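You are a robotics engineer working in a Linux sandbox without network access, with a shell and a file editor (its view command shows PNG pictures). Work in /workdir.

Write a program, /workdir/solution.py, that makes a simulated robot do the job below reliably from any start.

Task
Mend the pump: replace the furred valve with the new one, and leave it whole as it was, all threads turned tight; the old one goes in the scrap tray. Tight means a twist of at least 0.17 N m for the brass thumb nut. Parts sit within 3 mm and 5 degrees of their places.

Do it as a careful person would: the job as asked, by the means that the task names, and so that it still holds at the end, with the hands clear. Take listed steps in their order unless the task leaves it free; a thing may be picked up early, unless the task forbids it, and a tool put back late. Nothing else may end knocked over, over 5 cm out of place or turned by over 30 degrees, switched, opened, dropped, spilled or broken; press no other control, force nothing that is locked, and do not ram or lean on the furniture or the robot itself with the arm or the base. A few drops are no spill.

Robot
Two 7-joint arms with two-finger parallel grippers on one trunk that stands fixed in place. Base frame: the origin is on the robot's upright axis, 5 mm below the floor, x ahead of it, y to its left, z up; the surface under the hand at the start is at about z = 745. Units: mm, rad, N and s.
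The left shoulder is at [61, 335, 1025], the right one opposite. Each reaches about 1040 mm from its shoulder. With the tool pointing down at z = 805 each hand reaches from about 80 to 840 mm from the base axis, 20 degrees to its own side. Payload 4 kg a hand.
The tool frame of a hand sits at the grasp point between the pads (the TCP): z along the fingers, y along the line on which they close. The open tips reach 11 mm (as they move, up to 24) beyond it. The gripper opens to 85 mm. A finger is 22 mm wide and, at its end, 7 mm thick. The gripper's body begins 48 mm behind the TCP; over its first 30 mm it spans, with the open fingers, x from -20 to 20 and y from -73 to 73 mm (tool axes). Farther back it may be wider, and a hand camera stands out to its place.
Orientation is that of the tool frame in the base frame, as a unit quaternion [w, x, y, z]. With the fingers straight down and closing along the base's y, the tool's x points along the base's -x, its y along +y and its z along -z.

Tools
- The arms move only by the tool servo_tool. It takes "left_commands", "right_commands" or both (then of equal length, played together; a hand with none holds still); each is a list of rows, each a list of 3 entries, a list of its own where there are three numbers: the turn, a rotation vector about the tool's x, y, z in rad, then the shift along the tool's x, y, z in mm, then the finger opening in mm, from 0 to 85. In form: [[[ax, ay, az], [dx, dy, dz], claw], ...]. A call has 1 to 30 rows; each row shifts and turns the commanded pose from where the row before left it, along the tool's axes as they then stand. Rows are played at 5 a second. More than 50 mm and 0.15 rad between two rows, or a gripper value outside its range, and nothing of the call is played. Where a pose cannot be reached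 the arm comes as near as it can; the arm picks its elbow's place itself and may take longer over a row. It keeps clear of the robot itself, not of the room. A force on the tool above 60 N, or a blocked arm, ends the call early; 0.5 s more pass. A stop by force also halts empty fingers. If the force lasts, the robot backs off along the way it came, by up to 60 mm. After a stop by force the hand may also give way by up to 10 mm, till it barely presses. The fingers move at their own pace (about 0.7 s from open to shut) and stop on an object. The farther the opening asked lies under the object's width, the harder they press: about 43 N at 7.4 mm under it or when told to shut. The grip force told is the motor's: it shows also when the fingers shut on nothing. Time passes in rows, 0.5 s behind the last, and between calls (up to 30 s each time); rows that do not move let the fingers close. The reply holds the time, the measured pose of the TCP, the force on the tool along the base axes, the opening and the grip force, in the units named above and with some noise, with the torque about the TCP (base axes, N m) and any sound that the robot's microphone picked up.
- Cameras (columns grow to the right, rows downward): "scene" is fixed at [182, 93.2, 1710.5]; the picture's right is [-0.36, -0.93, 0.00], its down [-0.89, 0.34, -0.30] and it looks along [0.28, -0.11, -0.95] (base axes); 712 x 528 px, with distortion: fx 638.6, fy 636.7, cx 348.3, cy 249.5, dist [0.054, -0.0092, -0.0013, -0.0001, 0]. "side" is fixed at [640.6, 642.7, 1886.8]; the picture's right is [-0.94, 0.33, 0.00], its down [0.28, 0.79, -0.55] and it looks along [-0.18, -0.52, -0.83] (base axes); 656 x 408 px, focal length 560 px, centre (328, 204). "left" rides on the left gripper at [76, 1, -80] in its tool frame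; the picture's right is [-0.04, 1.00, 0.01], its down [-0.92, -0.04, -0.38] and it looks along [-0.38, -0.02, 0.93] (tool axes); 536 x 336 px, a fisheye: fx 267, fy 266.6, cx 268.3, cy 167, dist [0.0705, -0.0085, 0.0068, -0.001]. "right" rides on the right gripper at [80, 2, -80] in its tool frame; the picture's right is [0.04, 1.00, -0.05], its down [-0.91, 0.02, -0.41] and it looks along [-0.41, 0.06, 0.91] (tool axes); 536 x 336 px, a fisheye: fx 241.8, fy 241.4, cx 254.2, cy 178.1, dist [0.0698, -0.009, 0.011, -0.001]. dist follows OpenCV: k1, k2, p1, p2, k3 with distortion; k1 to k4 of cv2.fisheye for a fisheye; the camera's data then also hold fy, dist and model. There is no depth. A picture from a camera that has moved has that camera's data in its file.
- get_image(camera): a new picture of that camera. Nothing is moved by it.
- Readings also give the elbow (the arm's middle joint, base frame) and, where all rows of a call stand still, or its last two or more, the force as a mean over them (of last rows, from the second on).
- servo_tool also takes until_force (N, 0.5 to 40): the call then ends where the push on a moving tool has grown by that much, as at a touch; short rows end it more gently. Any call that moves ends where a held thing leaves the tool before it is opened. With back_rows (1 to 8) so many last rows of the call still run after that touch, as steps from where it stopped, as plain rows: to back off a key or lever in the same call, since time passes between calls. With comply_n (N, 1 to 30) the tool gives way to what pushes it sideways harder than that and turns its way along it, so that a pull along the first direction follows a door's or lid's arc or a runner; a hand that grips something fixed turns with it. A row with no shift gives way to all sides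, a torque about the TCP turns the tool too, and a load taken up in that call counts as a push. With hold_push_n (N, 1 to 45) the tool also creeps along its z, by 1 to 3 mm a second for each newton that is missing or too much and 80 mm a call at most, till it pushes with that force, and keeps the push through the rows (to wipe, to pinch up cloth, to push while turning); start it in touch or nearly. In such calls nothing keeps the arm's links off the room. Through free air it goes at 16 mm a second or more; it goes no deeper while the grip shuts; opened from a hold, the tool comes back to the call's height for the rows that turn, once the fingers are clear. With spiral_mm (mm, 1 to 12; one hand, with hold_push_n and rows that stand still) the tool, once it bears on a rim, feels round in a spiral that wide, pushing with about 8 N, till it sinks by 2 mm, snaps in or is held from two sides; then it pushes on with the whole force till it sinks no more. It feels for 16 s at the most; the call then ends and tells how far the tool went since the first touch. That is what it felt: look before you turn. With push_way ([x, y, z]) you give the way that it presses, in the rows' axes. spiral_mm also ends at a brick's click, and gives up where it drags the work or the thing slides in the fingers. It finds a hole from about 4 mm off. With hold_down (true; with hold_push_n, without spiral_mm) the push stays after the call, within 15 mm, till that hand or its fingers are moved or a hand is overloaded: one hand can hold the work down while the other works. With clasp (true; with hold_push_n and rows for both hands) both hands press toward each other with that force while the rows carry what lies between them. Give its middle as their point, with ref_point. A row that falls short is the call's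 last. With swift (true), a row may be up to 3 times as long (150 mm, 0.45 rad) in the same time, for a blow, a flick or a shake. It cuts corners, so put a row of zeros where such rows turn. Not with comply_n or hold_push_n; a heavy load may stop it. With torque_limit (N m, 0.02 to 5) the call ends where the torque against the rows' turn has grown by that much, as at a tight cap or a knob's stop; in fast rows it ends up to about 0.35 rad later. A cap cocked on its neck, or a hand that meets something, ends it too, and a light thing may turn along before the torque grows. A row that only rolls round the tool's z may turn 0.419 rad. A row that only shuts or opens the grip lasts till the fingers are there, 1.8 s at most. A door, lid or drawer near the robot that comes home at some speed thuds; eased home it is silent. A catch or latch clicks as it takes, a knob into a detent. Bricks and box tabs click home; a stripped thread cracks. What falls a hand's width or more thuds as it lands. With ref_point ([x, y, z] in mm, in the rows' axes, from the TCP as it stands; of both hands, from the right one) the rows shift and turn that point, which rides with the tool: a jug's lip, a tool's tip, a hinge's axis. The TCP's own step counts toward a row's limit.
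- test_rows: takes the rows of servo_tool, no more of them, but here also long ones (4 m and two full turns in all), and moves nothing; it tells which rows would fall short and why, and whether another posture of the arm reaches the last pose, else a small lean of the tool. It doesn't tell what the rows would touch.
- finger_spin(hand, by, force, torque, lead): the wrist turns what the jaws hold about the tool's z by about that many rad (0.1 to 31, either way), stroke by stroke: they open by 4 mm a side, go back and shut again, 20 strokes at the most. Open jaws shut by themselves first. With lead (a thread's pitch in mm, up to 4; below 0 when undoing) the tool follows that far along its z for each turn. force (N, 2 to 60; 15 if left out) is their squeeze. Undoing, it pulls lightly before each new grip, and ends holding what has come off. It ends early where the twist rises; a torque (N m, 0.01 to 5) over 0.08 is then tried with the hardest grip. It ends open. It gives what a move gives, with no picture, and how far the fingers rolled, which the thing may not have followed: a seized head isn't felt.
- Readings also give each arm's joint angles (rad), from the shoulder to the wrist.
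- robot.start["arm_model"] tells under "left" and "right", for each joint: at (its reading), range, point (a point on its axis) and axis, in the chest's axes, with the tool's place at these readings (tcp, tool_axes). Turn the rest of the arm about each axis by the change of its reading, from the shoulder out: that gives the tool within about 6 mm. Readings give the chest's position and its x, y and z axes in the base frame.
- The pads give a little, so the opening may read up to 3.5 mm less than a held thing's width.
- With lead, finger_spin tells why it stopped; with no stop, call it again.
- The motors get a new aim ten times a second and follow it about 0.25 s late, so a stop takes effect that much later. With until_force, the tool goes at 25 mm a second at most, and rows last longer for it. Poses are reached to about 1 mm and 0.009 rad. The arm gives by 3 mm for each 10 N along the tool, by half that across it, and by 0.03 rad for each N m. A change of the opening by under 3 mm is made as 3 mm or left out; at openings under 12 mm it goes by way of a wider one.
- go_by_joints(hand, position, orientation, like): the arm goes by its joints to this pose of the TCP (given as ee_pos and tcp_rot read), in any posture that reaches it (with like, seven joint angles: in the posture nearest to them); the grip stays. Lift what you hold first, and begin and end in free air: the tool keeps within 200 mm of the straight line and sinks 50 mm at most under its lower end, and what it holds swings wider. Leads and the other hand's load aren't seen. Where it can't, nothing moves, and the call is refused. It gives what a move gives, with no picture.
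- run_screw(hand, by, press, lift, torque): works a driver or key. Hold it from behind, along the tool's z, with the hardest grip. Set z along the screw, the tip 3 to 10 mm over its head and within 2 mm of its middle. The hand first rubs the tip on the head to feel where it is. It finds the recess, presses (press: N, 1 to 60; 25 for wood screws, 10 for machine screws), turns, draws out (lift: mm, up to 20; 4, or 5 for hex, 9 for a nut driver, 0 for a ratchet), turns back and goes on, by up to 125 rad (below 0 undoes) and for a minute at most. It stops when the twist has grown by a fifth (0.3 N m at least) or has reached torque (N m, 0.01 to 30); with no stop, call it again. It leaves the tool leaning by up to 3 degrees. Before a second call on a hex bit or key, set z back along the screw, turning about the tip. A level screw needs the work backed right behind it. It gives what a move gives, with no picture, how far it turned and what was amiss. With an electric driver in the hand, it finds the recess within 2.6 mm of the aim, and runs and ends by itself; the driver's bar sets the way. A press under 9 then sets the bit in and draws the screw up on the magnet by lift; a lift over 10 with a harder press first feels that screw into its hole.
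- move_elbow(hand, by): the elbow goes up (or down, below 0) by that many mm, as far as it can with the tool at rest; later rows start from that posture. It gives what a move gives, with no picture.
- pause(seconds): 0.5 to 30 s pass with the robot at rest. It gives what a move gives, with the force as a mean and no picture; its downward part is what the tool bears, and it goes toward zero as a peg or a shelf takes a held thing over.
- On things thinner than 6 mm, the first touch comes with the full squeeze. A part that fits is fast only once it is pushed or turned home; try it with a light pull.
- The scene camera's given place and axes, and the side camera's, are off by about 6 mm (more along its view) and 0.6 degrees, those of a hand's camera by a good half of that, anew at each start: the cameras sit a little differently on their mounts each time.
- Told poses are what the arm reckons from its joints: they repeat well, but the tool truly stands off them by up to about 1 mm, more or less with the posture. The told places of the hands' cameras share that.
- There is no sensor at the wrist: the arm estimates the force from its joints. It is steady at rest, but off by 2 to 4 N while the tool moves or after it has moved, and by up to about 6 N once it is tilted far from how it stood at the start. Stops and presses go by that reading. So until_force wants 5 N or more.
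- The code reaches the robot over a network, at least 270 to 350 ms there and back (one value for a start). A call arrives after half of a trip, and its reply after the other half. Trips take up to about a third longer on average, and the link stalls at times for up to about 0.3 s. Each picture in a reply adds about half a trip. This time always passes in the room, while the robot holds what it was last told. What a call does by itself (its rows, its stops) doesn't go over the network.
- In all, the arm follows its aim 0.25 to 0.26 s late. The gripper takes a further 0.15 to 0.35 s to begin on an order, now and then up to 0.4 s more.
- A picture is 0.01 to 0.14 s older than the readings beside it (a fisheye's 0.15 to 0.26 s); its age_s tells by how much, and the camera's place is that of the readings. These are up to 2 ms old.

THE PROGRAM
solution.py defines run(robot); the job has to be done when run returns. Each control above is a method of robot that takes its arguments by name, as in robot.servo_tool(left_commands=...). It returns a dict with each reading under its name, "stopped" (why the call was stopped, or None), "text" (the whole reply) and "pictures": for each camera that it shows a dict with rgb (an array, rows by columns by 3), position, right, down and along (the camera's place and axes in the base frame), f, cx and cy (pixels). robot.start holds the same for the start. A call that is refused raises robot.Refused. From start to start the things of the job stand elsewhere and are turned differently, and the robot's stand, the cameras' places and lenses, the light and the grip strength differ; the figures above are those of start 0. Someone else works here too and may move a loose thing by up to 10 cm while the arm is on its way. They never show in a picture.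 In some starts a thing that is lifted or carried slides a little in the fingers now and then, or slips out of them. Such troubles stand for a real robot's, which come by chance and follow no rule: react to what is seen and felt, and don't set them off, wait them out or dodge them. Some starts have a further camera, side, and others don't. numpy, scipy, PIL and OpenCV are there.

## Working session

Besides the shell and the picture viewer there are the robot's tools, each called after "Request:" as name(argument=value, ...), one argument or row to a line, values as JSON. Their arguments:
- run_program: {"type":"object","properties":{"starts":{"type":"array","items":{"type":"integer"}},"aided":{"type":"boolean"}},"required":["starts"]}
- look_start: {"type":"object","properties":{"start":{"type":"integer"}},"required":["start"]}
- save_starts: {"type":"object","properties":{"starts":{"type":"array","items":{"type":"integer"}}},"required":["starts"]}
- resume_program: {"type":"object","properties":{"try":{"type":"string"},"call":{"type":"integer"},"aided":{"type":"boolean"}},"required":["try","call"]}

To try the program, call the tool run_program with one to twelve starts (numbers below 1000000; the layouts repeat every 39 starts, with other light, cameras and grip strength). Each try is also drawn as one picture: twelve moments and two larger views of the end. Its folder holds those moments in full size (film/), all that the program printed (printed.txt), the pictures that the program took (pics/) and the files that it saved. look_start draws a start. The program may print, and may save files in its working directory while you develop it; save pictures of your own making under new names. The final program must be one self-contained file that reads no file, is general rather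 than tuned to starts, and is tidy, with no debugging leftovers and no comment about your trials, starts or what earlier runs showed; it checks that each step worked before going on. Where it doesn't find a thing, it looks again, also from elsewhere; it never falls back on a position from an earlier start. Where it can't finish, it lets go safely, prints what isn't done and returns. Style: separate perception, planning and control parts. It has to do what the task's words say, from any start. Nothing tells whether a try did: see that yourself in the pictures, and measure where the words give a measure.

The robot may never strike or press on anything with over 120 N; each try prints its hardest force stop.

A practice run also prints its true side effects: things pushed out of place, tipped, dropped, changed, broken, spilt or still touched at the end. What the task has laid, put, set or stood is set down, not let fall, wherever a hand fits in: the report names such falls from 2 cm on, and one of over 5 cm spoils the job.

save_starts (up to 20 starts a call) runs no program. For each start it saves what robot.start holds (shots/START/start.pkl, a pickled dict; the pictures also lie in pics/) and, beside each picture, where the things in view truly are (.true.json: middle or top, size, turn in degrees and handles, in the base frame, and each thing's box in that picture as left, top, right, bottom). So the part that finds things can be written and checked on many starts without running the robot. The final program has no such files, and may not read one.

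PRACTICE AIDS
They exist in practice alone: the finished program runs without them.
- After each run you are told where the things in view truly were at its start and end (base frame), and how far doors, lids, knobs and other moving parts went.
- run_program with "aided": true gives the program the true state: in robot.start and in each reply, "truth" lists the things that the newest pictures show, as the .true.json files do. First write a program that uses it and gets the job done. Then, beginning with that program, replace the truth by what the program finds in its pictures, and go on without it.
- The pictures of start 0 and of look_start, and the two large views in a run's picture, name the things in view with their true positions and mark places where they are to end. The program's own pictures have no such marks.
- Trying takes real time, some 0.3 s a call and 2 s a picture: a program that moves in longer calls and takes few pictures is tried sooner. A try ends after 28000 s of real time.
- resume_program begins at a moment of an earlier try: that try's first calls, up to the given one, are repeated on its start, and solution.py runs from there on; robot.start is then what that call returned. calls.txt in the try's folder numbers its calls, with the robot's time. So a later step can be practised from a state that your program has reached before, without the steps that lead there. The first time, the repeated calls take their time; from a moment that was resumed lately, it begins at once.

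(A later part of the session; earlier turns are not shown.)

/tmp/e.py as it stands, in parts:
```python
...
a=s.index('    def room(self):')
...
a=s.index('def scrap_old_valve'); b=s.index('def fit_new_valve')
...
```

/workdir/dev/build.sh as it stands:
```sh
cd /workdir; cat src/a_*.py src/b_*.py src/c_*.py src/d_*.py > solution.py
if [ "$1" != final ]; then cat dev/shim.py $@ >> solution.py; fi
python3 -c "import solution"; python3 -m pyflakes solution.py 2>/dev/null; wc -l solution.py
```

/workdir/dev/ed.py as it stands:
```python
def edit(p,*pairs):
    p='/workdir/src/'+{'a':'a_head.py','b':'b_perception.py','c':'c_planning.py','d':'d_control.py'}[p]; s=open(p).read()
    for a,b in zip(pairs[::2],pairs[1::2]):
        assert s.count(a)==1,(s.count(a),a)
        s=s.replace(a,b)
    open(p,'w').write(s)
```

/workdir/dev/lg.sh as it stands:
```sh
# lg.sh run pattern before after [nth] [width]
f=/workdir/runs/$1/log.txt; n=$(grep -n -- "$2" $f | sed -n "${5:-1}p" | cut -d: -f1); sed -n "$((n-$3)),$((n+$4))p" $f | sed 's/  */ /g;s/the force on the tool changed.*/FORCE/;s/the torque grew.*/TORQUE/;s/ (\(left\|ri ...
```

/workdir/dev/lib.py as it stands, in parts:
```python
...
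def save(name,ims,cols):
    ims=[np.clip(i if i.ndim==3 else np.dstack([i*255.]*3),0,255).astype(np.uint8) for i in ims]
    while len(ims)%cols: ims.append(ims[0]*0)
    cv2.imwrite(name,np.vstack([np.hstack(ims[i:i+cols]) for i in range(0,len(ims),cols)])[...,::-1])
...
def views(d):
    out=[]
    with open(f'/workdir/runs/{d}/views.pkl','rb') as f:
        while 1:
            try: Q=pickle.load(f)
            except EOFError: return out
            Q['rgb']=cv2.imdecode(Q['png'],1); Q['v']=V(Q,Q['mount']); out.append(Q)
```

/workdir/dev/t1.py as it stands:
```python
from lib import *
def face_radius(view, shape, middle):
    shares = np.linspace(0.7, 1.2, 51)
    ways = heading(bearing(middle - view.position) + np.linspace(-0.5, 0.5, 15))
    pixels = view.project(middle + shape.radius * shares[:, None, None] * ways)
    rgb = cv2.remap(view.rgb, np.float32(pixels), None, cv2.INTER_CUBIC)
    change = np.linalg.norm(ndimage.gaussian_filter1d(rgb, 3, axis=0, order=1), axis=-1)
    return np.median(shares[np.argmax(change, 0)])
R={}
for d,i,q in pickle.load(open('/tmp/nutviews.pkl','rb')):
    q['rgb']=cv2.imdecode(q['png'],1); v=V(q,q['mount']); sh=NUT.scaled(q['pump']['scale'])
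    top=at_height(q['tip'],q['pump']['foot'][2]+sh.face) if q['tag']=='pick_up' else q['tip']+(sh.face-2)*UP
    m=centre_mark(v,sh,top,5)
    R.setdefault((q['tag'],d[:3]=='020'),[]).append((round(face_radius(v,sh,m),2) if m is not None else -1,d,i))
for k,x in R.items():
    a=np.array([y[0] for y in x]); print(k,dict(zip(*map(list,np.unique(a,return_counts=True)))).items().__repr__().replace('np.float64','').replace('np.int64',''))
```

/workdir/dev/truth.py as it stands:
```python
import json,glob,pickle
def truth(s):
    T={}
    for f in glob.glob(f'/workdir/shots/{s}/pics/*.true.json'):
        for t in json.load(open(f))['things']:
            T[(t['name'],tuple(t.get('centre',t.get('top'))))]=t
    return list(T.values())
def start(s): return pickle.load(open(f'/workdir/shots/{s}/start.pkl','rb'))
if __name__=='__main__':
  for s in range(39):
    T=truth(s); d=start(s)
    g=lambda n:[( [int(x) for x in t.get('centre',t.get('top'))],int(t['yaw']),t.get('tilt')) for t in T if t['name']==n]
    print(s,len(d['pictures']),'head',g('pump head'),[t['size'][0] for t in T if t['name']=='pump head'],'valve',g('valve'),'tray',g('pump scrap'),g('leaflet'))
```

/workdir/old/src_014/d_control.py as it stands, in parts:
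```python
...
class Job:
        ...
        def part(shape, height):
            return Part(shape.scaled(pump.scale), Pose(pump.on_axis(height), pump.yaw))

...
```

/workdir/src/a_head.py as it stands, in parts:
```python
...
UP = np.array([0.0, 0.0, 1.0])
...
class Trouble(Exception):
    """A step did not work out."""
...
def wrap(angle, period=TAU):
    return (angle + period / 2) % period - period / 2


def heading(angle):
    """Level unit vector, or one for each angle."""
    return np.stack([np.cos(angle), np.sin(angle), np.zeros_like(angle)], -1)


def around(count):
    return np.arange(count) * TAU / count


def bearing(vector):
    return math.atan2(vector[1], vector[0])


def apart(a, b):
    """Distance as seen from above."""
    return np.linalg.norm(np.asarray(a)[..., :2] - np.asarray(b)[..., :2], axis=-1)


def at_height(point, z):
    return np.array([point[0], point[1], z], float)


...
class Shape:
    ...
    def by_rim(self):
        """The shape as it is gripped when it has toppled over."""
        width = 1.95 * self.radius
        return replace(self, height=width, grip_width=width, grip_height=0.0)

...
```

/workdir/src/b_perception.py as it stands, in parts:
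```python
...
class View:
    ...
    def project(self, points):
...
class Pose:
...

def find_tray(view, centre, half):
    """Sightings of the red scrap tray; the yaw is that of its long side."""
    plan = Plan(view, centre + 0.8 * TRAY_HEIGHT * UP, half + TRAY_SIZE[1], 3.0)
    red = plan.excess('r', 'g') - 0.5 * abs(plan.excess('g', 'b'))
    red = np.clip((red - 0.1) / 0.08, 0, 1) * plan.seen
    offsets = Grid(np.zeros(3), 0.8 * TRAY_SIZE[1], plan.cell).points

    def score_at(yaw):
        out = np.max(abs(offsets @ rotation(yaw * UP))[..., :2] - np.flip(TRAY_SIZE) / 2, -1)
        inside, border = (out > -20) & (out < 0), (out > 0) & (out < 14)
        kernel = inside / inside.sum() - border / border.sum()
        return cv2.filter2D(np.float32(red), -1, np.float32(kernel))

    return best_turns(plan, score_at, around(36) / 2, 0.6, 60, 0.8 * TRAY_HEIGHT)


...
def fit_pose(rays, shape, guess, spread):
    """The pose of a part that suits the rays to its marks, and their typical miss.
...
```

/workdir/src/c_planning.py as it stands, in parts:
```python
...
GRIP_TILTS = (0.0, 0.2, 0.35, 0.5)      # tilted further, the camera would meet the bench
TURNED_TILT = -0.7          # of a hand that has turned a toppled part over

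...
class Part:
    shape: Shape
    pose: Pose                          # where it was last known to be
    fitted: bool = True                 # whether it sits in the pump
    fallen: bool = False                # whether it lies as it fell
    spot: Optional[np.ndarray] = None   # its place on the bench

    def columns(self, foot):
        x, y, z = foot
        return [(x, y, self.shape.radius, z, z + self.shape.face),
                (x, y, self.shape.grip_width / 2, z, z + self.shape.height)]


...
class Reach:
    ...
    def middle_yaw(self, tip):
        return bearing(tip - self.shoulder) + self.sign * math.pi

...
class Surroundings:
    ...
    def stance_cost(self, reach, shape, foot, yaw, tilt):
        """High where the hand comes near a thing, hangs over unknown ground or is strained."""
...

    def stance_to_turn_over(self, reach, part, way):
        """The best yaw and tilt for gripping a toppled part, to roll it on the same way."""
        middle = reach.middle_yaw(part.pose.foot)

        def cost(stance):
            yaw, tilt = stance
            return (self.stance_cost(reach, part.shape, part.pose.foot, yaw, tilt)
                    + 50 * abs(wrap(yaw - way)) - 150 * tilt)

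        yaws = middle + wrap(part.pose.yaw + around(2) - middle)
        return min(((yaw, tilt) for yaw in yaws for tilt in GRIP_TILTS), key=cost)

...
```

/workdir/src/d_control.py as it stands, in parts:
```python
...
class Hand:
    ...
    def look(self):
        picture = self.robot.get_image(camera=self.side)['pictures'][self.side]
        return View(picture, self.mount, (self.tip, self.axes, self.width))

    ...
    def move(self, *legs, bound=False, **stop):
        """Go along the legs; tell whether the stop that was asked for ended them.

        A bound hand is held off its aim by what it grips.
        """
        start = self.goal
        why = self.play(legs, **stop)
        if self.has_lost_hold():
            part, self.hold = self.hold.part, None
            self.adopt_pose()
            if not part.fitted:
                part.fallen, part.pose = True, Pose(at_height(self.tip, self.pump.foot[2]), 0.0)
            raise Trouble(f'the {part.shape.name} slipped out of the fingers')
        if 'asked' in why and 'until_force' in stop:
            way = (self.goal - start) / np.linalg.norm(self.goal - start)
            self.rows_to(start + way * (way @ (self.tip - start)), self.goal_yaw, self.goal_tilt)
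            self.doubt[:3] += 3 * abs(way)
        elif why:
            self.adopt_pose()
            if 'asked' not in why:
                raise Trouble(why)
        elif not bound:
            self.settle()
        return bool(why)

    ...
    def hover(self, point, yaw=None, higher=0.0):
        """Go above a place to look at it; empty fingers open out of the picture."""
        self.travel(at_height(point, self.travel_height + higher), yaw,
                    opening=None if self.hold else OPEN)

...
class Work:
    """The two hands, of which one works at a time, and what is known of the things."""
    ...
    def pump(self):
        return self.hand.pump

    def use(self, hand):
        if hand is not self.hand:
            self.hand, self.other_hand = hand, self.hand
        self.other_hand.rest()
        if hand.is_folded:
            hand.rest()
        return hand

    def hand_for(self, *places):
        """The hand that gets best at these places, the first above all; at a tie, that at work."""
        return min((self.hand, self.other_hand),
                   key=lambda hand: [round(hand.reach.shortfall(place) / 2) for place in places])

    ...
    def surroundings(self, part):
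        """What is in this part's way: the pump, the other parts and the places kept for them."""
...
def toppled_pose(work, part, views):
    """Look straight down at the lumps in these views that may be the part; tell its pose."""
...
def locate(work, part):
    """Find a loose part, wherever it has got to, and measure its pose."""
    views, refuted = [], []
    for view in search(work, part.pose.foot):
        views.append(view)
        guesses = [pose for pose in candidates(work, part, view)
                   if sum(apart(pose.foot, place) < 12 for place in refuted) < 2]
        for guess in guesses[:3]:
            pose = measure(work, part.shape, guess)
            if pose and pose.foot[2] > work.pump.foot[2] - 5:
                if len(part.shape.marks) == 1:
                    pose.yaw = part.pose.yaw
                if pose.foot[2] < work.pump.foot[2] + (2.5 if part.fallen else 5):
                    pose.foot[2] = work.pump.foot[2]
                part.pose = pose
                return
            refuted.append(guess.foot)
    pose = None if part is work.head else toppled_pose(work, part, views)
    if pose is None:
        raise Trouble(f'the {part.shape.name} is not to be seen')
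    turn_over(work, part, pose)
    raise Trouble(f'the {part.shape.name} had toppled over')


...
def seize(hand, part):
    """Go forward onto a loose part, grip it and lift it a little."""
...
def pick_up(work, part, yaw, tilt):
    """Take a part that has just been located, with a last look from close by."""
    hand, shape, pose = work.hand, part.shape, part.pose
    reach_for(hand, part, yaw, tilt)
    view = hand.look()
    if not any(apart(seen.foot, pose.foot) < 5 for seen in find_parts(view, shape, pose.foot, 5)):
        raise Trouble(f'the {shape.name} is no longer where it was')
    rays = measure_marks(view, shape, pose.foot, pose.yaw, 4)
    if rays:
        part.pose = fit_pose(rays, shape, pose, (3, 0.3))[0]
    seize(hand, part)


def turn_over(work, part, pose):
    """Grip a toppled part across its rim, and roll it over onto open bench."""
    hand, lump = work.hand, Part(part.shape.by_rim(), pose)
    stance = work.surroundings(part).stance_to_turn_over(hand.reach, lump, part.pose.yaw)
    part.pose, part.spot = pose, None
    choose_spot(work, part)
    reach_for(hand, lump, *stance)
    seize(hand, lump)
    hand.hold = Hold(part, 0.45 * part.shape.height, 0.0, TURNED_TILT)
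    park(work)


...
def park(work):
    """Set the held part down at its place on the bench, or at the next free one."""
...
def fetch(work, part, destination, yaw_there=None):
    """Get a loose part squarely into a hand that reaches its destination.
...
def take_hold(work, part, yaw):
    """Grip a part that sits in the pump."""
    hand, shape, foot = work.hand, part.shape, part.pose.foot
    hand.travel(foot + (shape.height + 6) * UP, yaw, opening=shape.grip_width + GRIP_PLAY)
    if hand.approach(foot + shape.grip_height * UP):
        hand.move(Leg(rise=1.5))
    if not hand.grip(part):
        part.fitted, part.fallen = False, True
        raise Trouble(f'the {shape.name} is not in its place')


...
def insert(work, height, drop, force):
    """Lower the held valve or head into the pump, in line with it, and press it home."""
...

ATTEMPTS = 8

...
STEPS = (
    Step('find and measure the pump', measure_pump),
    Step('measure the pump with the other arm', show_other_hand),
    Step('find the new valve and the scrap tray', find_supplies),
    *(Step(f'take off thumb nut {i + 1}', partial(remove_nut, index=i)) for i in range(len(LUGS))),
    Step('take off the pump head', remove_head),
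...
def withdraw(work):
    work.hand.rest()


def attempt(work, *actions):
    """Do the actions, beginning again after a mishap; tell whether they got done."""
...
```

```bash
cd /workdir/dev && cat >> t1.py <<'E'
print([y for y in R[('pick_up',False)] if y[0]<0.9],[y for y in R[('check_hold',False)] if y[0]<0.9])
E
python3 t1.py | tail -1; grep -c "nut slipped" ../runs/02[256]_*/printed.txt | grep -v ":0"; cat drop.py x4.py
```

```text
[(np.float64(0.84), '022_start26', 57), (np.float64(0.86), '022_start6', 64), (np.float64(0.85), '026_start3900', 44)] [(np.float64(0.83), '022_start26', 57), (np.float64(0.84), '022_start6', 64), (np.float64(0.86), '026_start3900', 44)]
../runs/022_start26/printed.txt:1
../runs/022_start6/printed.txt:1
../runs/022_start747/printed.txt:2
../runs/026_start3900/printed.txt:1
../runs/026_start3911/printed.txt:2
../runs/026_start3914/printed.txt:1
_rng=None; _plan={}
_play=Hand.play
def _play2(self,legs,**stop):
    hold=self.hold
    if hold and not stop and not hold.part.fitted and _in.stack()[2].function=='travel' and _in.stack()[3].function in('set_down','insert','start_thread','hover') and _want(hold.part):
        rows=[row for leg in legs for row in self.rows_for(leg)][:30]
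        k=int(_rng.integers(1,max(2,len(rows)-4)))
        rows=rows[:k]+[[a,b,self.width+14] for a,b,_ in rows[k:k+2]]+[[[0,0,0],[0,0,0],self.width+14]]
        self.robot.servo_tool(**{self.side+'_commands':rows})
        self.reply=self.robot.servo_tool(**{self.side+'_commands':[[[0,0,0],[0,0,0],0]]})
        nm={'thumb nut':'brass thumb nut','new valve':'valve'}.get(hold.part.shape.name,hold.part.shape.name)
        T={}
        for cam in ['scene',self.side]+['side']*('side' in self.robot.start['pictures']):
            for t in self.robot.get_image(camera=cam)['truth']:
                if t['name']==nm: T[tuple(t['centre'])]=t
        f=self.pump.foot
        print('DROP',nm,k,len(rows),'r%.0f z%.0f'%(apart(self.tip,f),self.tip[2]-f[2]),['d%.0f r%.0f z%.0f t%d'%(apart(t['centre'],self.tip),apart(t['centre'],f),t['centre'][2]-f[2],t['tilt']) for t in T.values() if nm[0]!='b' or not any(np.linalg.norm(np.array(t['centre'])-c)<4 for c in _known+[s-7*UP for s in self.pump.studs])])
        _known.extend(np.array(c) for c in T)
        _w('DROP',list(T.values()))
        return ''
    return _play(self,legs,**stop)
_known=[]
Hand.play=_play2
def _want(part): return True
def retrieve(w,p): pass
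def _run(robot):
    global _rng
    _rng=np.random.default_rng(int(robot.start['left_ee_pos'][0]*100))
    w=Work(robot)
    for name,st in STEPS[:9]:
        try: st(w)
        except Trouble as e:
            if 'slipped' not in str(e): print(name,e); free_hand(w)
```

```bash
cd /workdir && grep -h "^DROP" runs/*/printed.txt | sed 's/DROP //;s/brass thumb //' | awk '{$1=$1};1' | sed -E 's/ [0-9]+ [0-9]+ r/ r/' | sort | grep -v "^nut" | cut -c1-70; echo; cat runs/0[12]*/printed.txt | grep "slipped" | sort | uniq -c
```

```text
furred valve r28 z158 ['d29 r1 z100 t0']
furred valve r29 z157 ['d28 r1 z100 t0']
furred valve r30 z148 ['d44 r15 z99 t0']
furred valve r32 z158 ['d32 r1 z101 t0']
furred valve r34 z152 ['d35 r1 z96 t0']
furred valve r59 z150 ['d123 r127 z11 t0']
furred valve r68 z149 ['d18 r86 z21 t26']
pump head r103 z157 ['d913 r994 z-716 t0']
pump head r153 z149 ['d25 r178 z22 t0']
pump head r161 z151 ['d12 r172 z22 t0']
pump head r165 z148 ['d12 r156 z21 t0']
pump head r175 z117 ['d44 r147 z23 t0']
pump head r64 z150 ['d191 r254 z21 t0']
pump head r64 z157 ['d120 r181 z30 t134']
valve r0 z150 ['d31 r31 z100 t0']
valve r29 z158 ['d74 r92 z14 t150']
valve r34 z150 ['d222 r247 z12 t150']
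valve r60 z157 ['d22 r81 z12 t0']
valve r67 z158 ['d27 r93 z14 t4']

      5 Setback: the new valve slipped out of the fingers.
      3 Setback: the pump head slipped out of the fingers.
     23 Setback: the thumb nut slipped out of the fingers.
      1 topple failed the new valve slipped out of the fingers
      2 topple failed the thumb nut slipped out of the fingers
```

```bash
cd /workdir && cp -r src dev/src_026 && python3 - <<'E'
import sys; sys.path.insert(0,'dev')
from ed import edit
edit('b',
'''def find_tray(view, centre, half):''',
'''def shows_collar(view, nut, foot):
    """Whether a nut is upside down, with the far edge of its narrower collar on top."""
    middle, shares = foot + nut.face * UP, np.linspace(0.7, 1.2, 51)
    ways = heading(bearing(middle - view.position) + np.linspace(-0.5, 0.5, 15))
    pixels = view.project(middle + nut.radius * shares[:, None, None] * ways)
    rgb = cv2.remap(view.rgb, np.float32(pixels), None, cv2.INTER_CUBIC)
    change = np.linalg.norm(ndimage.gaussian_filter1d(rgb, 3, axis=0, order=1), axis=-1)
    return np.median(shares[np.argmax(change, 0)]) < 0.905


def find_tray(view, centre, half):''')
edit('c',
'''    spot: Optional[np.ndarray] = None   # its place on the bench

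''','''    spot: Optional[np.ndarray] = None   # its place on the bench
    flips: int = 0                      # goes that are left for getting it the right way up

    def note_fall(self, place):
        self.pose, self.fitted, self.fallen, self.flips = Pose(place, 0.0), False, True, 4

''',
'''    def stance_to_turn_over(self, reach, part, way):
        """The best yaw and tilt for gripping a toppled part, to roll it on the same way."""
        middle = reach.middle_yaw(part.pose.foot)

        def cost(stance):
            yaw, tilt = stance
            return (self.stance_cost(reach, part.shape, part.pose.foot, yaw, tilt)
                    + 50 * abs(wrap(yaw - way)) - 150 * tilt)

        yaws = middle + wrap(part.pose.yaw + around(2) - middle)
''','''    def stance_to_roll_over(self, reach, part, yaws):
        """The best of these yaws for gripping a part, with as much tilt as there is room for."""
        middle = reach.middle_yaw(part.pose.foot)

        def cost(stance):
            yaw, tilt = stance
            return self.stance_cost(reach, part.shape, part.pose.foot, yaw, tilt) - 150 * tilt

        yaws = middle + wrap(yaws - middle)
''',
"TURNED_TILT = -0.7          # of a hand that has turned a toppled part over",
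"ROLLED_TILT = -0.7          # of a hand that has rolled a part over")
edit('d',
'''                part.fallen, part.pose = True, Pose(at_height(self.tip, self.pump.foot[2]), 0.0)
''','''                part.note_fall(at_height(self.tip, self.pump.foot[2]))
''',
'''        part.fitted, part.fallen = False, True
''','''        part.note_fall(foot)
''',
'''    pose = None if part is work.head else toppled_pose(work, part, views)
    if pose is None:
        raise Trouble(f'the {part.shape.name} is not to be seen')
    turn_over(work, part, pose)
    raise Trouble(f'the {part.shape.name} had toppled over')
''','''    if part is not work.head and stand_up(work, part, views):
        raise Trouble(f'the {part.shape.name} had toppled over')
    raise Trouble(f'the {part.shape.name} is not to be seen')
''',
'''        part.pose = fit_pose(rays, shape, pose, (3, 0.3))[0]
    seize(hand, part)


def turn_over(work, part, pose):
    """Grip a toppled part across its rim, and roll it over onto open bench."""
    hand, lump = work.hand, Part(part.shape.by_rim(), pose)
    stance = work.surroundings(part).stance_to_turn_over(hand.reach, lump, part.pose.yaw)
''','''        part.pose = fit_pose(rays, shape, pose, (3, 0.3))[0]
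        if part in work.nuts and part.flips and shows_collar(view, shape, part.pose.foot):
            flip(work, part)
            raise Trouble(f'the {shape.name} lay upside down')
    seize(hand, part)


def roll_over(work, part, pose, yaws):
    """Grip a part across its rim at one of these yaws, and roll it over onto open bench."""
    hand, lump = work.hand, Part(part.shape.by_rim(), pose)
    stance = work.surroundings(part).stance_to_roll_over(hand.reach, lump, yaws)
''',
'''0.0, TURNED_TILT)
    park(work)
''','''0.0, ROLLED_TILT)
    park(work)


def stand_up(work, part, views):
    """Roll a part over if it is seen toppled, and tell so. One that was rolled goes on that way."""
    pose = toppled_pose(work, part, views)
    if pose:
        yaw = part.pose.yaw + wrap(pose.yaw - part.pose.yaw, math.pi)
        roll_over(work, part, pose, yaw + around(2 if part.fallen else 1))
    return pose is not None


def flip(work, nut):
    """Roll a nut from its top onto its side, and on onto its foot."""
    nut.flips -= 1
    roll_over(work, nut, nut.pose, around(12))
    work.hand.hover(nut.pose.foot)
    stand_up(work, nut, [work.hand.look()])
''',
'ATTEMPTS = 8','ATTEMPTS = 10')
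E
cat > dev/x6.py <<'E'
def _state(w,part):
    h=w.hand
    h.hover(part.pose.foot)
    return [(t['centre'],t['tilt']) for t in w.robot.get_image(camera=h.side)['truth'] if t['name']=='brass thumb nut' and apart(t['centre'],part.pose.foot)<90 and t['centre'][2]<800]
_ro=roll_over
def roll_over(w,part,pose,yaws):
    _ro(w,part,pose,yaws); print(' rolled',[(round(float(apart(c,part.pose.foot))),t) for c,t in _state(w,part)],end=' ')
def _run(robot):
    w=Work(robot)
    for st in STEPS[:4]: attempt(w,free_hand,st.action)
    nut=w.nuts[0]
    def spoil(w):
        w.use(w.hand_for(nut.pose.foot)); locate(w,nut); flip(w,nut); print('spoilt')
    attempt(w,free_hand,spoil)
    nut.note_fall(nut.pose.foot)
    def back(w):
        fetch(w,nut,w.pump.studs[0]); park(w)
    print('RESULT',attempt(w,free_hand,back),_state(w,nut))
    withdraw(w)
E
sh dev/build.sh dev/x6.py
```

```text
1877 solution.py
```

Request:
run_program(
  starts=[20,62,180,3,13,10,7,35],
  aided=true,
)

```text
start 20: the program ran to its end; ended at 429 s after 180 calls; force stops 0; side effects: none; picture: runs/027_start20/film.png
truly, at the start (base frame, mm): valve middle [628.0, 159.0, 746.0], turned 141.0 degrees; pump head middle [673.0, 1.0, 851.0], turned -57.0 degrees; brass thumb nut middle [706.0, 23.0, 850.0], turned -143.0 degrees; brass thumb nut middle [618.0, 11.0, 849.0], turned -57.0 degrees; brass thumb nut middle [661.0, -54.0, 851.0], turned 110.0 degrees; pump scrap top [706.0, -160.0, 738.0], turned 97.0 degrees
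truly, at the end (base frame, mm): valve middle [628.0, 159.0, 746.0], turned 141.0 degrees; pump head middle [673.0, 1.0, 851.0], turned -57.0 degrees; brass thumb nut middle [709.0, 134.0, 741.0], turned -168.0 degrees; brass thumb nut middle [618.0, 11.0, 849.0], turned -56.0 degrees; brass thumb nut middle [661.0, -54.0, 851.0], turned 110.0 degrees; pump scrap top [706.0, -160.0, 738.0], turned 97.0 degrees; white plug middle [658.0, 489.0, 740.0], turned -57.0 degrees; red plug middle [697.0, 430.0, 740.0], turned -57.0 degrees
 rolled [(7, 90)]  rolled [] spoilt
 rolled [(7, 90)]  rolled [(15, 0)] Setback: the thumb nut lay upside down.
RESULT True [([709.0, 134.0, 741.0], 0)]
real 385 s, clock 429, calls 180

start 62: the program ran to its end; ended at 469 s after 195 calls; force stops 0; side effects: none; picture: runs/027_start62/film.png
truly, at the start (base frame, mm): valve middle [389.0, -12.0, 755.0], turned -95.0 degrees; pump head middle [506.0, -22.0, 858.0], turned -57.0 degrees; brass thumb nut middle [539.0, 0.0, 856.0], turned -57.0 degrees; brass thumb nut middle [452.0, -11.0, 856.0], turned -57.0 degrees; brass thumb nut middle [494.0, -75.0, 858.0], turned -15.0 degrees; pump scrap top [594.0, 97.0, 747.0], turned -92.0 degrees; scrap tray middle [594.0, 97.0, 755.0], turned -92.0 degrees; spacer tube middle [638.0, -335.0, 788.0], turned -35.0 degrees; spacer tube middle [676.0, -362.0, 788.0], turned -35.0 degrees; red plug middle [533.0, 408.0, 749.0], turned -57.0 degrees
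truly, at the end (base frame, mm): valve middle [389.0, -12.0, 755.0], turned -95.0 degrees; pump head middle [506.0, -22.0, 858.0], turned -57.0 degrees; brass thumb nut middle [633.0, -48.0, 750.0], turned 56.0 degrees; brass thumb nut middle [452.0, -11.0, 856.0], turned -57.0 degrees; brass thumb nut middle [494.0, -75.0, 858.0], turned -15.0 degrees; pump scrap top [594.0, 97.0, 747.0], turned -92.0 degrees; white plug middle [494.0, 467.0, 749.0], turned -57.0 degrees; red plug middle [533.0, 408.0, 749.0], turned -57.0 degrees; sealing washer middle [641.0, -520.0, 747.0], turned -38.0 degrees; sealing washer middle [600.0, -409.0, 747.0], turned -24.0 degrees; sealing washer middle [664.0, -470.0, 747.0], turned -72.0 degrees; spacer tube middle [638.0, -335.0, 788.0], turned -35.0 degrees; spacer tube middle [676.0, -362.0, 788.0], turned -35.0 degrees; spacer tube middle [714.0, -388.0, 788.0], turned -35.0 degrees; thumb nut middle [755.0, -586.0, 750.0], turned -115.0 degrees
 rolled [(6, 90)]  rolled [(9, 180)] spoilt
 rolled [(8, 90)]  rolled [(11, 0)] Setback: the thumb nut lay upside down.
RESULT True [([633.0, -48.0, 750.0], 0)]
real 456 s, clock 469, calls 195

start 180: the program ran to its end; ended at 427 s after 189 calls; force stops 0; side effects: none; picture: runs/027_start180/film.png
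truly, at the start (base frame, mm): valve middle [390.0, 17.0, 750.0], turned -105.0 degrees; pump head middle [472.0, -4.0, 852.0], turned -99.0 degrees; brass thumb nut middle [510.0, -10.0, 852.0], turned 80.0 degrees; brass thumb nut middle [439.0, 40.0, 851.0], turned -99.0 degrees; brass thumb nut middle [427.0, -36.0, 851.0], turned -99.0 degrees; pump scrap top [593.0, 3.0, 742.0], turned 150.0 degrees; spacer tube middle [312.0, -261.0, 786.0], turned -73.0 degrees; spacer tube middle [327.0, -309.0, 786.0], turned -73.0 degrees; spacer tube middle [342.0, -356.0, 786.0], turned -73.0 degrees; spacer holder middle [327.0, -309.0, 751.0], turned -73.0 degrees; vent dome middle [551.0, -377.0, 759.0], turned -20.0 degrees; scrap tray middle [593.0, 3.0, 750.0], turned 150.0 degrees; sealing washer middle [242.0, -365.0, 742.0], turned -62.0 degrees; sealing washer middle [287.0, -400.0, 742.0], turned -64.0 degrees
truly, at the end (base frame, mm): valve middle [390.0, 17.0, 750.0], turned -105.0 degrees; pump head middle [472.0, -4.0, 852.0], turned -99.0 degrees; brass thumb nut middle [555.0, -212.0, 745.0], turned 13.0 degrees; brass thumb nut middle [439.0, 40.0, 851.0], turned -99.0 degrees; brass thumb nut middle [427.0, -36.0, 851.0], turned -99.0 degrees; pump scrap top [593.0, 3.0, 742.0], turned 150.0 degrees; vent base middle [380.0, -568.0, 786.0], turned -54.0 degrees; spacer tube middle [342.0, -356.0, 786.0], turned -73.0 degrees; fly screen middle [493.0, -805.0, 772.0], turned -138.0 degrees; sealing washer middle [257.0, -501.0, 742.0], turned -144.0 degrees; thumb nut middle [223.0, -546.0, 745.0], turned -93.0 degrees; vent dome middle [551.0, -377.0, 759.0], turned -20.0 degrees; sealing washer middle [287.0, -400.0, 742.0], turned -64.0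 degrees; leaflet middle [749.0, -624.0, 871.0], turned -99.0 degrees; spacer tube middle [327.0, -309.0, 786.0], turned -73.0 degrees; fan wheel middle [312.0, -810.0, 747.0], turned -99.0 degrees
 rolled [(8, 90)]  rolled [] spoilt
 rolled [(7, 90)]  rolled [(20, 0)] Setback: the thumb nut lay upside down.
RESULT True [([555.0, -212.0, 745.0], 0)]
real 384 s, clock 427, calls 189

start 3: the program ran to its end; ended at 304 s after 130 calls; force stops 0; side effects: none; picture: runs/027_start3/film.png
truly, at the start (base frame, mm): valve middle [652.0, 82.0, 753.0], turned 160.0 degrees; pump head middle [553.0, 87.0, 854.0], turned -85.0 degrees; brass thumb nut middle [591.0, 91.0, 855.0], turned -137.0 degrees; brass thumb nut middle [510.0, 121.0, 854.0], turned 124.0 degrees; brass thumb nut middle [518.0, 46.0, 853.0], turned -85.0 degrees; pump scrap top [567.0, -60.0, 745.0], turned -93.0 degrees; spacer tube middle [511.0, -241.0, 790.0], turned -81.0 degrees; spacer tube middle [519.0, -292.0, 790.0], turned -81.0 degrees; spacer tube middle [527.0, -342.0, 790.0], turned -81.0 degrees; spacer holder middle [519.0, -292.0, 754.0], turned -81.0 degrees; scrap tray middle [567.0, -60.0, 753.0], turned -93.0 degrees; sealing washer middle [410.0, -318.0, 745.0], turned -96.0 degrees; sealing washer middle [444.0, -350.0, 745.0], turned -85.0 degrees
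truly, at the end (base frame, mm): valve middle [652.0, 82.0, 753.0], turned 160.0 degrees; pump head middle [553.0, 87.0, 854.0], turned -85.0 degrees; brass thumb nut middle [422.0, 153.0, 748.0], turned -71.0 degrees; brass thumb nut middle [510.0, 121.0, 854.0], turned 124.0 degrees; brass thumb nut middle [518.0, 46.0, 853.0], turned -85.0 degrees; pump scrap top [567.0, -60.0, 745.0], turned -93.0 degrees; thumb nut middle [465.0, -521.0, 748.0], turned -93.0 degrees; sealing washer middle [489.0, -416.0, 745.0], turned -85.0 degrees; vent base middle [605.0, -507.0, 790.0], turned -31.0 degrees; spacer tube middle [527.0, -342.0, 790.0], turned -81.0 degrees; fan wheel middle [596.0, -733.0, 752.0], turned -85.0 degrees; sealing washer middle [444.0, -350.0, 745.0], turned -85.0 degrees; spacer tube middle [519.0, -292.0, 790.0], turned -81.0 degrees; sealing washer middle [410.0, -318.0, 745.0], turned -96.0 degrees; spacer holder middle [519.0, -292.0, 754.0], turned -81.0 degrees; spacer tube middle [511.0, -241.0, 790.0], turned -81.0 degrees
 rolled [(17, 0)]  rolled [(5, 0)] spoilt
RESULT True [([422.0, 153.0, 748.0], 0)]
real 280 s, clock 303, calls 130

start 13: the program ran to its end; ended at 409 s after 174 calls; force stops 0; side effects: none; picture: runs/027_start13/film.png
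truly, at the start (base frame, mm): valve middle [541.0, 30.0, 752.0], turned -27.0 degrees; pump head middle [665.0, -70.0, 857.0], turned -51.0 degrees; brass thumb nut middle [696.0, -45.0, 856.0], turned -51.0 degrees; brass thumb nut middle [609.0, -65.0, 856.0], turned -51.0 degrees; brass thumb nut middle [658.0, -126.0, 857.0], turned -85.0 degrees; pump scrap top [682.0, 91.0, 744.0], turned 46.0 degrees; scrap tray middle [682.0, 91.0, 752.0], turned 46.0 degrees
truly, at the end (base frame, mm): valve middle [541.0, 30.0, 752.0], turned -27.0 degrees; pump head middle [665.0, -70.0, 857.0], turned -51.0 degrees; brass thumb nut middle [523.0, -96.0, 748.0], turned -85.0 degrees; brass thumb nut middle [609.0, -65.0, 856.0], turned -51.0 degrees; brass thumb nut middle [658.0, -126.0, 857.0], turned -85.0 degrees; pump scrap top [682.0, 91.0, 744.0], turned 46.0 degrees; white plug middle [606.0, 415.0, 747.0], turned -51.0 degrees; red plug middle [650.0, 360.0, 747.0], turned -51.0 degrees
 rolled [(7, 90)]  rolled [(11, 180)] spoilt
 rolled [(7, 90)]  rolled [(11, 0)] Setback: the thumb nut lay upside down.
RESULT True [([523.0, -96.0, 748.0], 0)]
real 353 s, clock 408, calls 174

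start 10: the program ran to its end; ended at 728 s after 339 calls; force stops 0; side effects: none; picture: runs/027_start10/film.png
truly, at the start (base frame, mm): valve middle [469.0, 77.0, 743.0], turned -162.0 degrees; pump head middle [545.0, -78.0, 848.0], turned -76.0 degrees; brass thumb nut middle [584.0, -68.0, 847.0], turned -76.0 degrees; brass thumb nut middle [497.0, -50.0, 847.0], turned -76.0 degrees; brass thumb nut middle [515.0, -125.0, 847.0], turned -76.0 degrees; pump scrap top [681.0, -105.0, 735.0], turned 34.0 degrees; spacer tube middle [587.0, -414.0, 782.0], turned -105.0 degrees; spacer tube middle [574.0, -465.0, 782.0], turned -105.0 degrees; spacer tube middle [560.0, -515.0, 782.0], turned -105.0 degrees; sealing washer middle [505.0, -469.0, 735.0], turned -72.0 degrees; spacer holder middle [574.0, -465.0, 745.0], turned -105.0 degrees; sealing washer middle [488.0, -521.0, 735.0], turned -77.0 degrees; vent dome middle [751.0, -394.0, 751.0], turned -24.0 degrees; scrap tray middle [681.0, -105.0, 743.0], turned 34.0 degrees
truly, at the end (base frame, mm): valve middle [469.0, 77.0, 743.0], turned -162.0 degrees; pump head middle [545.0, -78.0, 848.0], turned -76.0 degrees; brass thumb nut middle [696.0, 0.0, 739.0], turned -33.0 degrees; brass thumb nut middle [497.0, -50.0, 847.0], turned -76.0 degrees; brass thumb nut middle [515.0, -125.0, 847.0], turned -76.0 degrees; pump scrap top [687.0, -105.0, 735.0], turned 30.0 degrees; spacer tube middle [560.0, -515.0, 782.0], turned -105.0 degrees; spacer tube middle [574.0, -465.0, 782.0], turned -105.0 degrees; sealing washer middle [488.0, -521.0, 735.0], turned -77.0 degrees; sealing washer middle [549.0, -641.0, 735.0], turned -40.0 degrees; sealing washer middle [505.0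, -469.0, 735.0], turned -72.0 degrees; thumb nut middle [542.0, -693.0, 739.0], turned -32.0 degrees; spacer tube middle [587.0, -414.0, 782.0], turned -105.0 degrees; spacer holder middle [574.0, -465.0, 745.0], turned -105.0 degrees; vent base middle [719.0, -657.0, 780.0], turned -35.0 degrees
 rolled [(8, 90)]  rolled [(11, 180)] spoilt
Setback: the thumb nut slipped out of the fingers.
Setback: the thumb nut slipped out of the fingers.
Setback: the fingers missed the thumb nut.
Setback: the fingers missed the thumb nut.
Setback: the fingers missed the thumb nut.
Setback: the fingers missed the thumb nut.
Setback: the fingers missed the thumb nut.
Setback: the fingers missed the thumb nut.
Setback: the fingers missed the thumb nut.
Setback: the fingers missed the thumb nut.
RESULT False [([696.0, 0.0, 739.0], 0)]
real 602 s, clock 728, calls 339

start 7: the program ran to its end; ended at 414 s after 179 calls; force stops 0; side effects: none; picture: runs/027_start7/film.png
truly, at the start (base frame, mm): valve middle [347.0, -7.0, 746.0], turned 179.0 degrees; pump head middle [483.0, -138.0, 846.0], turned -98.0 degrees; brass thumb nut middle [520.0, -143.0, 846.0], turned 122.0 degrees; brass thumb nut middle [451.0, -96.0, 847.0], turned -78.0 degrees; brass thumb nut middle [440.0, -169.0, 845.0], turned -98.0 degrees; pump scrap top [410.0, -286.0, 739.0], turned -62.0 degrees; spacer tube middle [354.0, -437.0, 786.0], turned -97.0 degrees; spacer tube middle [347.0, -490.0, 786.0], turned -97.0 degrees; spacer tube middle [341.0, -542.0, 786.0], turned -97.0 degrees; vent dome middle [506.0, -464.0, 757.0], turned -125.0 degrees; spacer holder middle [347.0, -490.0, 749.0], turned -97.0 degrees; scrap tray middle [410.0, -286.0, 747.0], turned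 -62.0 degrees; sealing washer middle [256.0, -481.0, 739.0], turned -111.0 degrees; sealing washer middle [256.0, -547.0, 739.0], turned -76.0 degrees; sealing washer middle [306.0, -625.0, 739.0], turned -74.0 degrees; vent base middle [467.0, -718.0, 784.0], turned -157.0 degrees
truly, at the end (base frame, mm): valve middle [347.0, -7.0, 746.0], turned 179.0 degrees; pump head middle [483.0, -138.0, 846.0], turned -98.0 degrees; brass thumb nut middle [612.0, -115.0, 742.0], turned 57.0 degrees; brass thumb nut middle [451.0, -96.0, 847.0], turned -78.0 degrees; brass thumb nut middle [440.0, -169.0, 845.0], turned -98.0 degrees; pump scrap top [410.0, -286.0, 739.0], turned -62.0 degrees; spacer tube middle [341.0, -542.0, 786.0], turned -97.0 degrees; spacer tube middle [347.0, -490.0, 786.0], turned -97.0 degrees; spacer tube middle [354.0, -437.0, 786.0], turned -97.0 degrees; vent dome middle [506.0, -464.0, 757.0], turned -125.0 degrees; spacer holder middle [347.0, -490.0, 749.0], turned -97.0 degrees; vent base middle [467.0, -718.0, 784.0], turned -157.0 degrees; sealing washer middle [306.0, -625.0, 739.0], turned -74.0 degrees; sealing washer middle [256.0, -547.0, 739.0], turned -76.0 degrees; sealing washer middle [256.0, -481.0, 739.0], turned -111.0 degrees; thumb nut middle [234.0, -723.0, 743.0], turned -89.0 degrees
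 rolled [(8, 90)]  rolled [] spoilt
 rolled [(8, 90)]  rolled [(10, 0)] Setback: the thumb nut lay upside down.
RESULT True [([612.0, -115.0, 742.0], 0)]
real 372 s, clock 414, calls 179

start 35: the program ran to its end; ended at 412 s after 183 calls; force stops 0; side effects: none; picture: runs/027_start35/film.png
truly, at the start (base frame, mm): valve middle [486.0, 137.0, 746.0], turned -95.0 degrees; pump head middle [398.0, 9.0, 844.0], turned -90.0 degrees; brass thumb nut middle [435.0, 8.0, 844.0], turned 172.0 degrees; brass thumb nut middle [360.0, 45.0, 843.0], turned -90.0 degrees; brass thumb nut middle [360.0, -27.0, 844.0], turned 137.0 degrees; pump scrap top [396.0, -144.0, 739.0], turned -80.0 degrees; vent dome middle [517.0, -331.0, 756.0], turned -21.0 degrees; spacer tube middle [336.0, -308.0, 780.0], turned -103.0 degrees; spacer tube middle [326.0, -353.0, 780.0], turned -103.0 degrees; scrap tray middle [396.0, -144.0, 747.0], turned -80.0 degrees; spacer tube middle [316.0, -398.0, 780.0], turned -103.0 degrees; spacer holder middle [326.0, -353.0, 747.0], turned -103.0 degrees; leaflet middle [698.0, 15.0, 863.0], turned -84.0 degrees; sealing washer middle [242.0, -338.0, 739.0], turned -42.0 degrees; sealing washer middle [296.0, -470.0, 739.0], turned -137.0 degrees; sealing washer middle [229.0, -405.0, 739.0], turned -64.0 degrees
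truly, at the end (base frame, mm): valve middle [486.0, 137.0, 746.0], turned -95.0 degrees; pump head middle [398.0, 9.0, 844.0], turned -90.0 degrees; brass thumb nut middle [517.0, -46.0, 742.0], turned 121.0 degrees; brass thumb nut middle [360.0, 45.0, 843.0], turned -90.0 degrees; brass thumb nut middle [360.0, -27.0, 844.0], turned 137.0 degrees; pump scrap top [396.0, -144.0, 739.0], turned -80.0 degrees; vent base middle [472.0, -561.0, 784.0], turned -64.0 degrees; fly screen middle [473.0, -734.0, 772.0], turned -43.0 degrees; spacer tube middle [316.0, -398.0, 780.0], turned -103.0 degrees; sealing washer middle [296.0, -470.0, 739.0], turned -137.0 degrees; spacer tube middle [326.0, -353.0, 780.0], turned -103.0 degrees; thumb nut middle [220.0, -529.0, 742.0], turned -121.0 degrees; leaflet middle [736.0, -562.0, 863.0], turned -92.0 degrees; fan wheel middle [357.0, -812.0, 746.0], turned -90.0 degrees; spacer tube middle [336.0, -308.0, 780.0], turned -103.0 degrees; spacer holder middle [326.0, -353.0, 747.0], turned -103.0 degrees
 rolled [(7, 90)]  rolled [(6, 180)] spoilt
 rolled [(6, 90)]  rolled [(10, 0)] Setback: the thumb nut lay upside down.
RESULT True [([517.0, -46.0, 742.0], 0)]
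real 373 s, clock 412, calls 183
```

```bash
cd /workdir && sh dev/lg.sh 027_start3 "> roll_over" 0 24 1 120 | grep -v "approach\|PIC"; echo; sh dev/lg.sh 027_start10 "slipped" 12 0 1 120| grep -v "approach"; echo ...;  sh dev/lg.sh 027_start10 "seize Trouble('the fingers missed" 24 0 2 130 | grep -v "unexpl\|candid"
```

```text
 76 204.0 > roll_over thumb nut Pose([535.7 223.1 742. ] yaw 305.7 tilt 0.0 s0.00) [0. 0.5 1. 1.6 2.1 2.6 3.1 3.7 4.2 4.
 76 204.0 > choose_spot thumb nut
 77 205.7 . l 2 [536.6 223.7 907.8] y-87 l0.2 F [-0.7 1.1 0.5] T 0.16 w 85.0 g 0.0
 79 208.1 . l 5 [463.6 198.2 908.4] y-54 l0.1 F [ 0. 0.3 -0.2] T -0.02 w 85.0 g 0.1
 80 208.1 > reach_for thumb nut 3.67 0.50
 81 213.5 . l 20 [558.1 236.4 795.3] y-150 l29.1 F [ 0.2 1.2 -0.8] T 0.1 w 37.1 g 0.1
 81 213.5 > seize thumb nut
 82 214.7 . l 2 [547.7 230.6 774.8] y-150 l29.0 F [-0.5 0.7 -0.8] T 0.17 w 37.1 g 0.1
 83 216.8 . l 7 [535.3 223. 746.9] y-150 l29.0 F [ 0.1 1.8 -0.7] T 0.28 w 37.1 g 0.0
 84 218.4 . l 1 [535.4 223. 747.1] y-150 l28.5 F [ 0.1 1.4 -0.7] T 0.3 w 23.4 g 41.7
 85 220.0 . l 4 [557.9 236.7 795.7] y-150 l28.5 F [-0.8 1. -1.9] T 0.02 w 23.4 g 41.7
 85 220.0 > park
 85 220.0 > set_down [466. 200. 742.]
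 86 225.0 . l 21 [466.2 200.9 783.8] y-150 l40.4 F [-0.4 -0.8 1. ] T 0.24 w 23.1 g 41.9
 87 226.8 . l 5 [466.2 200. 759.2] y-150 l40.0 F [ 0.8 -0.7 1.6] T 0.34 w 23.1 g 42.4
 87 226.8 > feel 748.41 5
 88 228.6 . l 15 [466.2 200.2 755.8] y-150 l40.1 F [ 0.6 -1.3 2.6] T 0.34 w 23.1 g 42.2 stopped in row 5: FORCE
 89 230.1 . l 13 [466.1 200.1 755.8] y-150 l40.1 F [ 0.6 -1.3 2.4] T 0.3 w 23.1 g 41.7 stopped in row 3: FORCE

 134 315.4 PIC 33 choose_spot []
 135 317.2 . r 2 [551.2 55.8 901.6] y-96 l0.2 F [-0.5 0.6 -0.3] T 0.16 w 85.2 g 0.0
 136 317.2 PIC 34 choose_spot []
 136 317.2 > reach_for thumb nut -1.05 0.50
 137 321.2 . r 13 [638.5 40.7 784.3] y-60 l28.8 F [-0.7 -0.4 -1.4] T 0.16 w 37.5 g 0.0
 137 321.2 > seize thumb nut
 138 322.4 . r 2 [643. 31.1 763.8] y-60 l28.7 F [-0.3 0.2 -1.7] T 0.11 w 37.5 g 0.0
 139 324.6 . r 7 [651.9 18.1 736. ] y-60 l28.7 F [-0.1 -0.2 -0.3] T 0.36 w 37.5 g 0.0
 140 326.1 . r 1 [652. 18.3 736.6] y-60 l28.6 F [ 0.1 -0.3 0. ] T 0.33 w 23.9 g 36.1
 141 327.8 . r 4 [638.2 41.6 784.7] y-60 l28.7 F [ 1.2 -1.4 -1.4] T -0.16 w 0.0 g 28.6 stopped in row 4: the held thing 
 141 327.8 ! seize Trouble('the thumb nut slipped out of the fingers')
...
 247 546.7 > measure thumb nut Pose([697.1 0. 731.1] yaw 0.0 tilt 0.0 s0.70)
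 248 552.7 . r 22 [716.5 -40.1 900.2] y-154 l2.7 F [ 0.2 0.6 -0.5] T -0.03 w 85.2 g 0.1
 249 552.7 PIC 76 measure [('brass t', [696.0, 0.0, 739.0], -33.0, 0)]
 250 554.5 . r 3 [676.8 40.4 900.6] y-154 l3.2 F [ 1.4 -1. -1. ] T 0.3 w 85.2 g 0.1
 251 554.5 PIC 77 measure [('brass t', [696.0, 0.0, 739.0], -33.0, 0)]
 251 554.5 fit thumb nut 2 rays d [-1.3 -0.8 -0.8] dyaw 0.0 [Pose([695.8 -0.7 730.3] yaw 0.0 tilt 0.0 s0.00) 0.04]
 251 554.5 < measure Pose([695.8 -0.7 730.3] yaw 0.0 tilt 0.0 s0.00)
 251 554.5 > pick_up thumb nut 0.00 0.00
 251 554.5 > reach_for thumb nut 0.00 0.00
 252 561.5 . r 28 [695.8 -0.4 789.5] y0 l0.2 F [0.5 0.2 0. ] T 0.1 w 38.4 g 0.1
 253 561.5 PIC 78 pick_up [('brass t', [696.0, 0.0, 739.0], -33.0, 0)]
 253 561.5 fit thumb nut 1 rays d [-0.8 0.2 -0. ] dyaw 0.0 [Pose([695. -0.5 731.1] yaw 0.0 tilt 0.0 s0.00) 0.01]
 253 561.5 > seize thumb nut
 254 563.3 . r 3 [695.2 0. 753.3] y0 l0.2 F [0.2 0.7 1.1] T 0.22 w 38.4 g 0.0
 254 563.3 > approach [695. -0.5 733.1]
 255 564.9 . r 5 [695.1 -0. 747.5] y0 l0.2 F [0.4 0.2 1.3] T 0.18 w 38.4 g 0.2 stopped in row 4: FORCE
 256 566.3 . r 3 [695.3 -0. 747.6] y0 l0.2 F [-0.3 0.3 -0.4] T 0.22 w 38.4 g 0.1 stopped in row 3: FORCE
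 256 566.3 < approach True
 257 567.3 . r 1 [695.3 -0.1 749.8] y0 l0.2 F [ 0.5 0.2 -1.7] T 0.22 w 38.4 g 0.0
 258 568.5 . r 2 [695.5 0.1 754. ] y0 l0.2 F [ 0.2 0.2 -1. ] T 0.17 w 38.4 g 0.1
 258 568.5 ! seize Trouble('the fingers missed the thumb nut')
```

```bash
cd /workdir/dev && cat > t1.py <<'E'
from lib import *
W=views('027_start10')
save('/tmp/a.png',[W[76]['rgb'],W[78]['rgb']],2)
E
python3 t1.py; cd ..; sh dev/lg.sh 027_start3 "> roll_over" 0 45 1 140 | grep -v "approach" | tail -n +22 | head -12; sh dev/lg.sh 027_start10 "seize Trouble('the thumb nut slipped" 8 0 2 120| grep -v "approach"; grep -h "< feel" runs/027_*/log.txt | awk '$5>3{printf "%s ",$5}'
```

```text
 90 231.4 . l 1 [466.1 200.1 755.8] y-150 l40.1 F [ 0.8 -1.3 2.2] T 0.3 w 33.2 g 0.0
 90 231.4 < set_down True
 91 234.8 . l 13 [466. 199.2 908.1] y-150 l0.4 F [-0.4 -0.1 -0.2] T 0.07 w 85.0 g 0.1
 93 236.2 . l 1 [465.8 199.7 907.7] y-150 l0.4 F [-0.3 -0.1 0.2] T 0.07 w 85.0 g 0.0
 94 236.2 PIC 21 flip [('brass t', [483.0, 201.0, 748.0], -140.0, 0)]
 94 236.2 > stand_up thumb nut [View]
 94 236.2 > toppled_pose thumb nut [View]
 94 236.2 > unexplained thumb nut View [Pose([483.6 202.7 742. ] yaw -66.2 tilt 0.0 s0.63) Pose([483.7 203. 742. ] yaw -71.7 tilt 0.0 s0.77)
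 94 236.2 < unexplained [Pose([483.6 202.7 742. ] yaw -66.2 tilt 0.0 s0.63) Pose([483.7 203. 742. ] yaw -71.7 tilt 0.0 s0.77) Pose([483.9 20
 95 240.8 . l 13 [515.9 141. 907.5] y-62 l0.3 F [0.8 0.5 0.4] T 0.06 w 85.0 g 0.1
 96 240.8 PIC 22 toppled_pose [('brass t', [510.0, 121.0, 854.0], 124.0, 0)]
 96 240.8 < toppled_pose Pose([484.7 201.3 742. ] yaw -167.1 tilt 0.0 s0.91)
5.96 4.85 6.97 5.98 6.13 4.69 7.15 3.01 7.42 5.95 7.11 7.37 5.22 6.99 6.69 7.89 sed: invalid option -- '8'
Usage: sed [OPTION]... {script-only-if-no-other-script} [input-file]...

  -n, --quiet, --silent
                 suppress automatic printing of pattern space
      --debug
                 annotate program execution
  -e script, --expression=script
                 add the script to the commands to be executed
  -f script-file, --file=script-file
                 add the contents of script-file to the commands to be executed
  --follow-symlinks
                 follow symlinks when processing in place
  -i[SUFFIX], --in-place[=SUFFIX]
                 edit files in place (makes backup if SUFFIX supplied)
  -l N, --line-length=N
                 specify the desired line-wrap length for the 'l' command
  --posix
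                 disable all GNU extensions.
  -E, -r, --regexp-extended
                 use extended regular expressions in the script
                 (for portability use POSIX -E).
  -s, --separate
                 consider files as separate rather than as a single,
                 continuous long stream.
      --sandbox
                 operate in sandbox mode (disable e/r/w commands).
  -u, --unbuffered
                 load minimal amounts of data from the input files and flush
                 the output buffers more often
  -z, --null-data
                 separate lines by NUL characters
      --help     display this help and exit
      --version  output version information and exit

If no -e, --expression, -f, or --file option is given, then the first
non-option argument is taken as the sed script to interpret.  All
remaining arguments are names of input files; if no input files are
specified, then the standard input is read.

GNU sed home page: <https://www.gnu.org/software/sed/>.
General help using GNU software: <https://www.gnu.org/gethelp/>.
```

View /tmp/a.png

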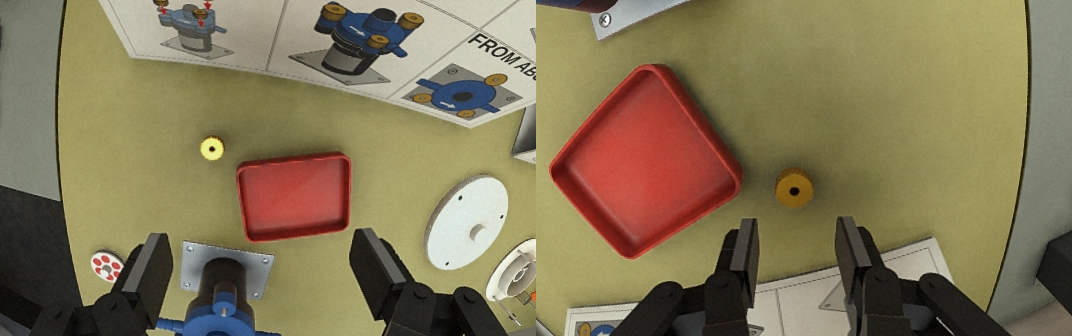

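```bash
cd /workdir; sh dev/lg.sh 027_start10 "set_down Trouble('the thumb nut slipped" 10 0 1 130| grep -v "approach"
```

```text
 227 508.3 > seize thumb nut
 228 509.5 . r 2 [631.2 35.2 763.5] y-25 l28.6 F [ 0.6 0.9 -0.5] T 0.05 w 38.1 g 0.1
 229 511.7 . r 7 [644.5 27.9 735.4] y-25 l28.6 F [ 0.7 1.8 -0.8] T 0.13 w 38.1 g 0.1
 230 513.3 . r 1 [644.9 28.6 736.7] y-25 l28.6 F [0.5 0.3 0.1] T 0.07 w 23.9 g 36.0
 231 514.9 . r 4 [620.3 39.7 783.7] y-25 l28.5 F [ 1.4 1.4 -1.8] T 0.09 w 23.9 g 36.1
 231 514.9 > park
 231 514.9 > set_down [577.2 52.1 731.1]
 232 520.1 . r 21 [577.7 51.4 773.5] y-45 l40.1 F [0.6 0.2 2. ] T 0.14 w 0.0 g 29.1 stopped in row 21: the held thing left the too
 232 520.1 ! set_down Trouble('the thumb nut slipped out of the fingers')
```

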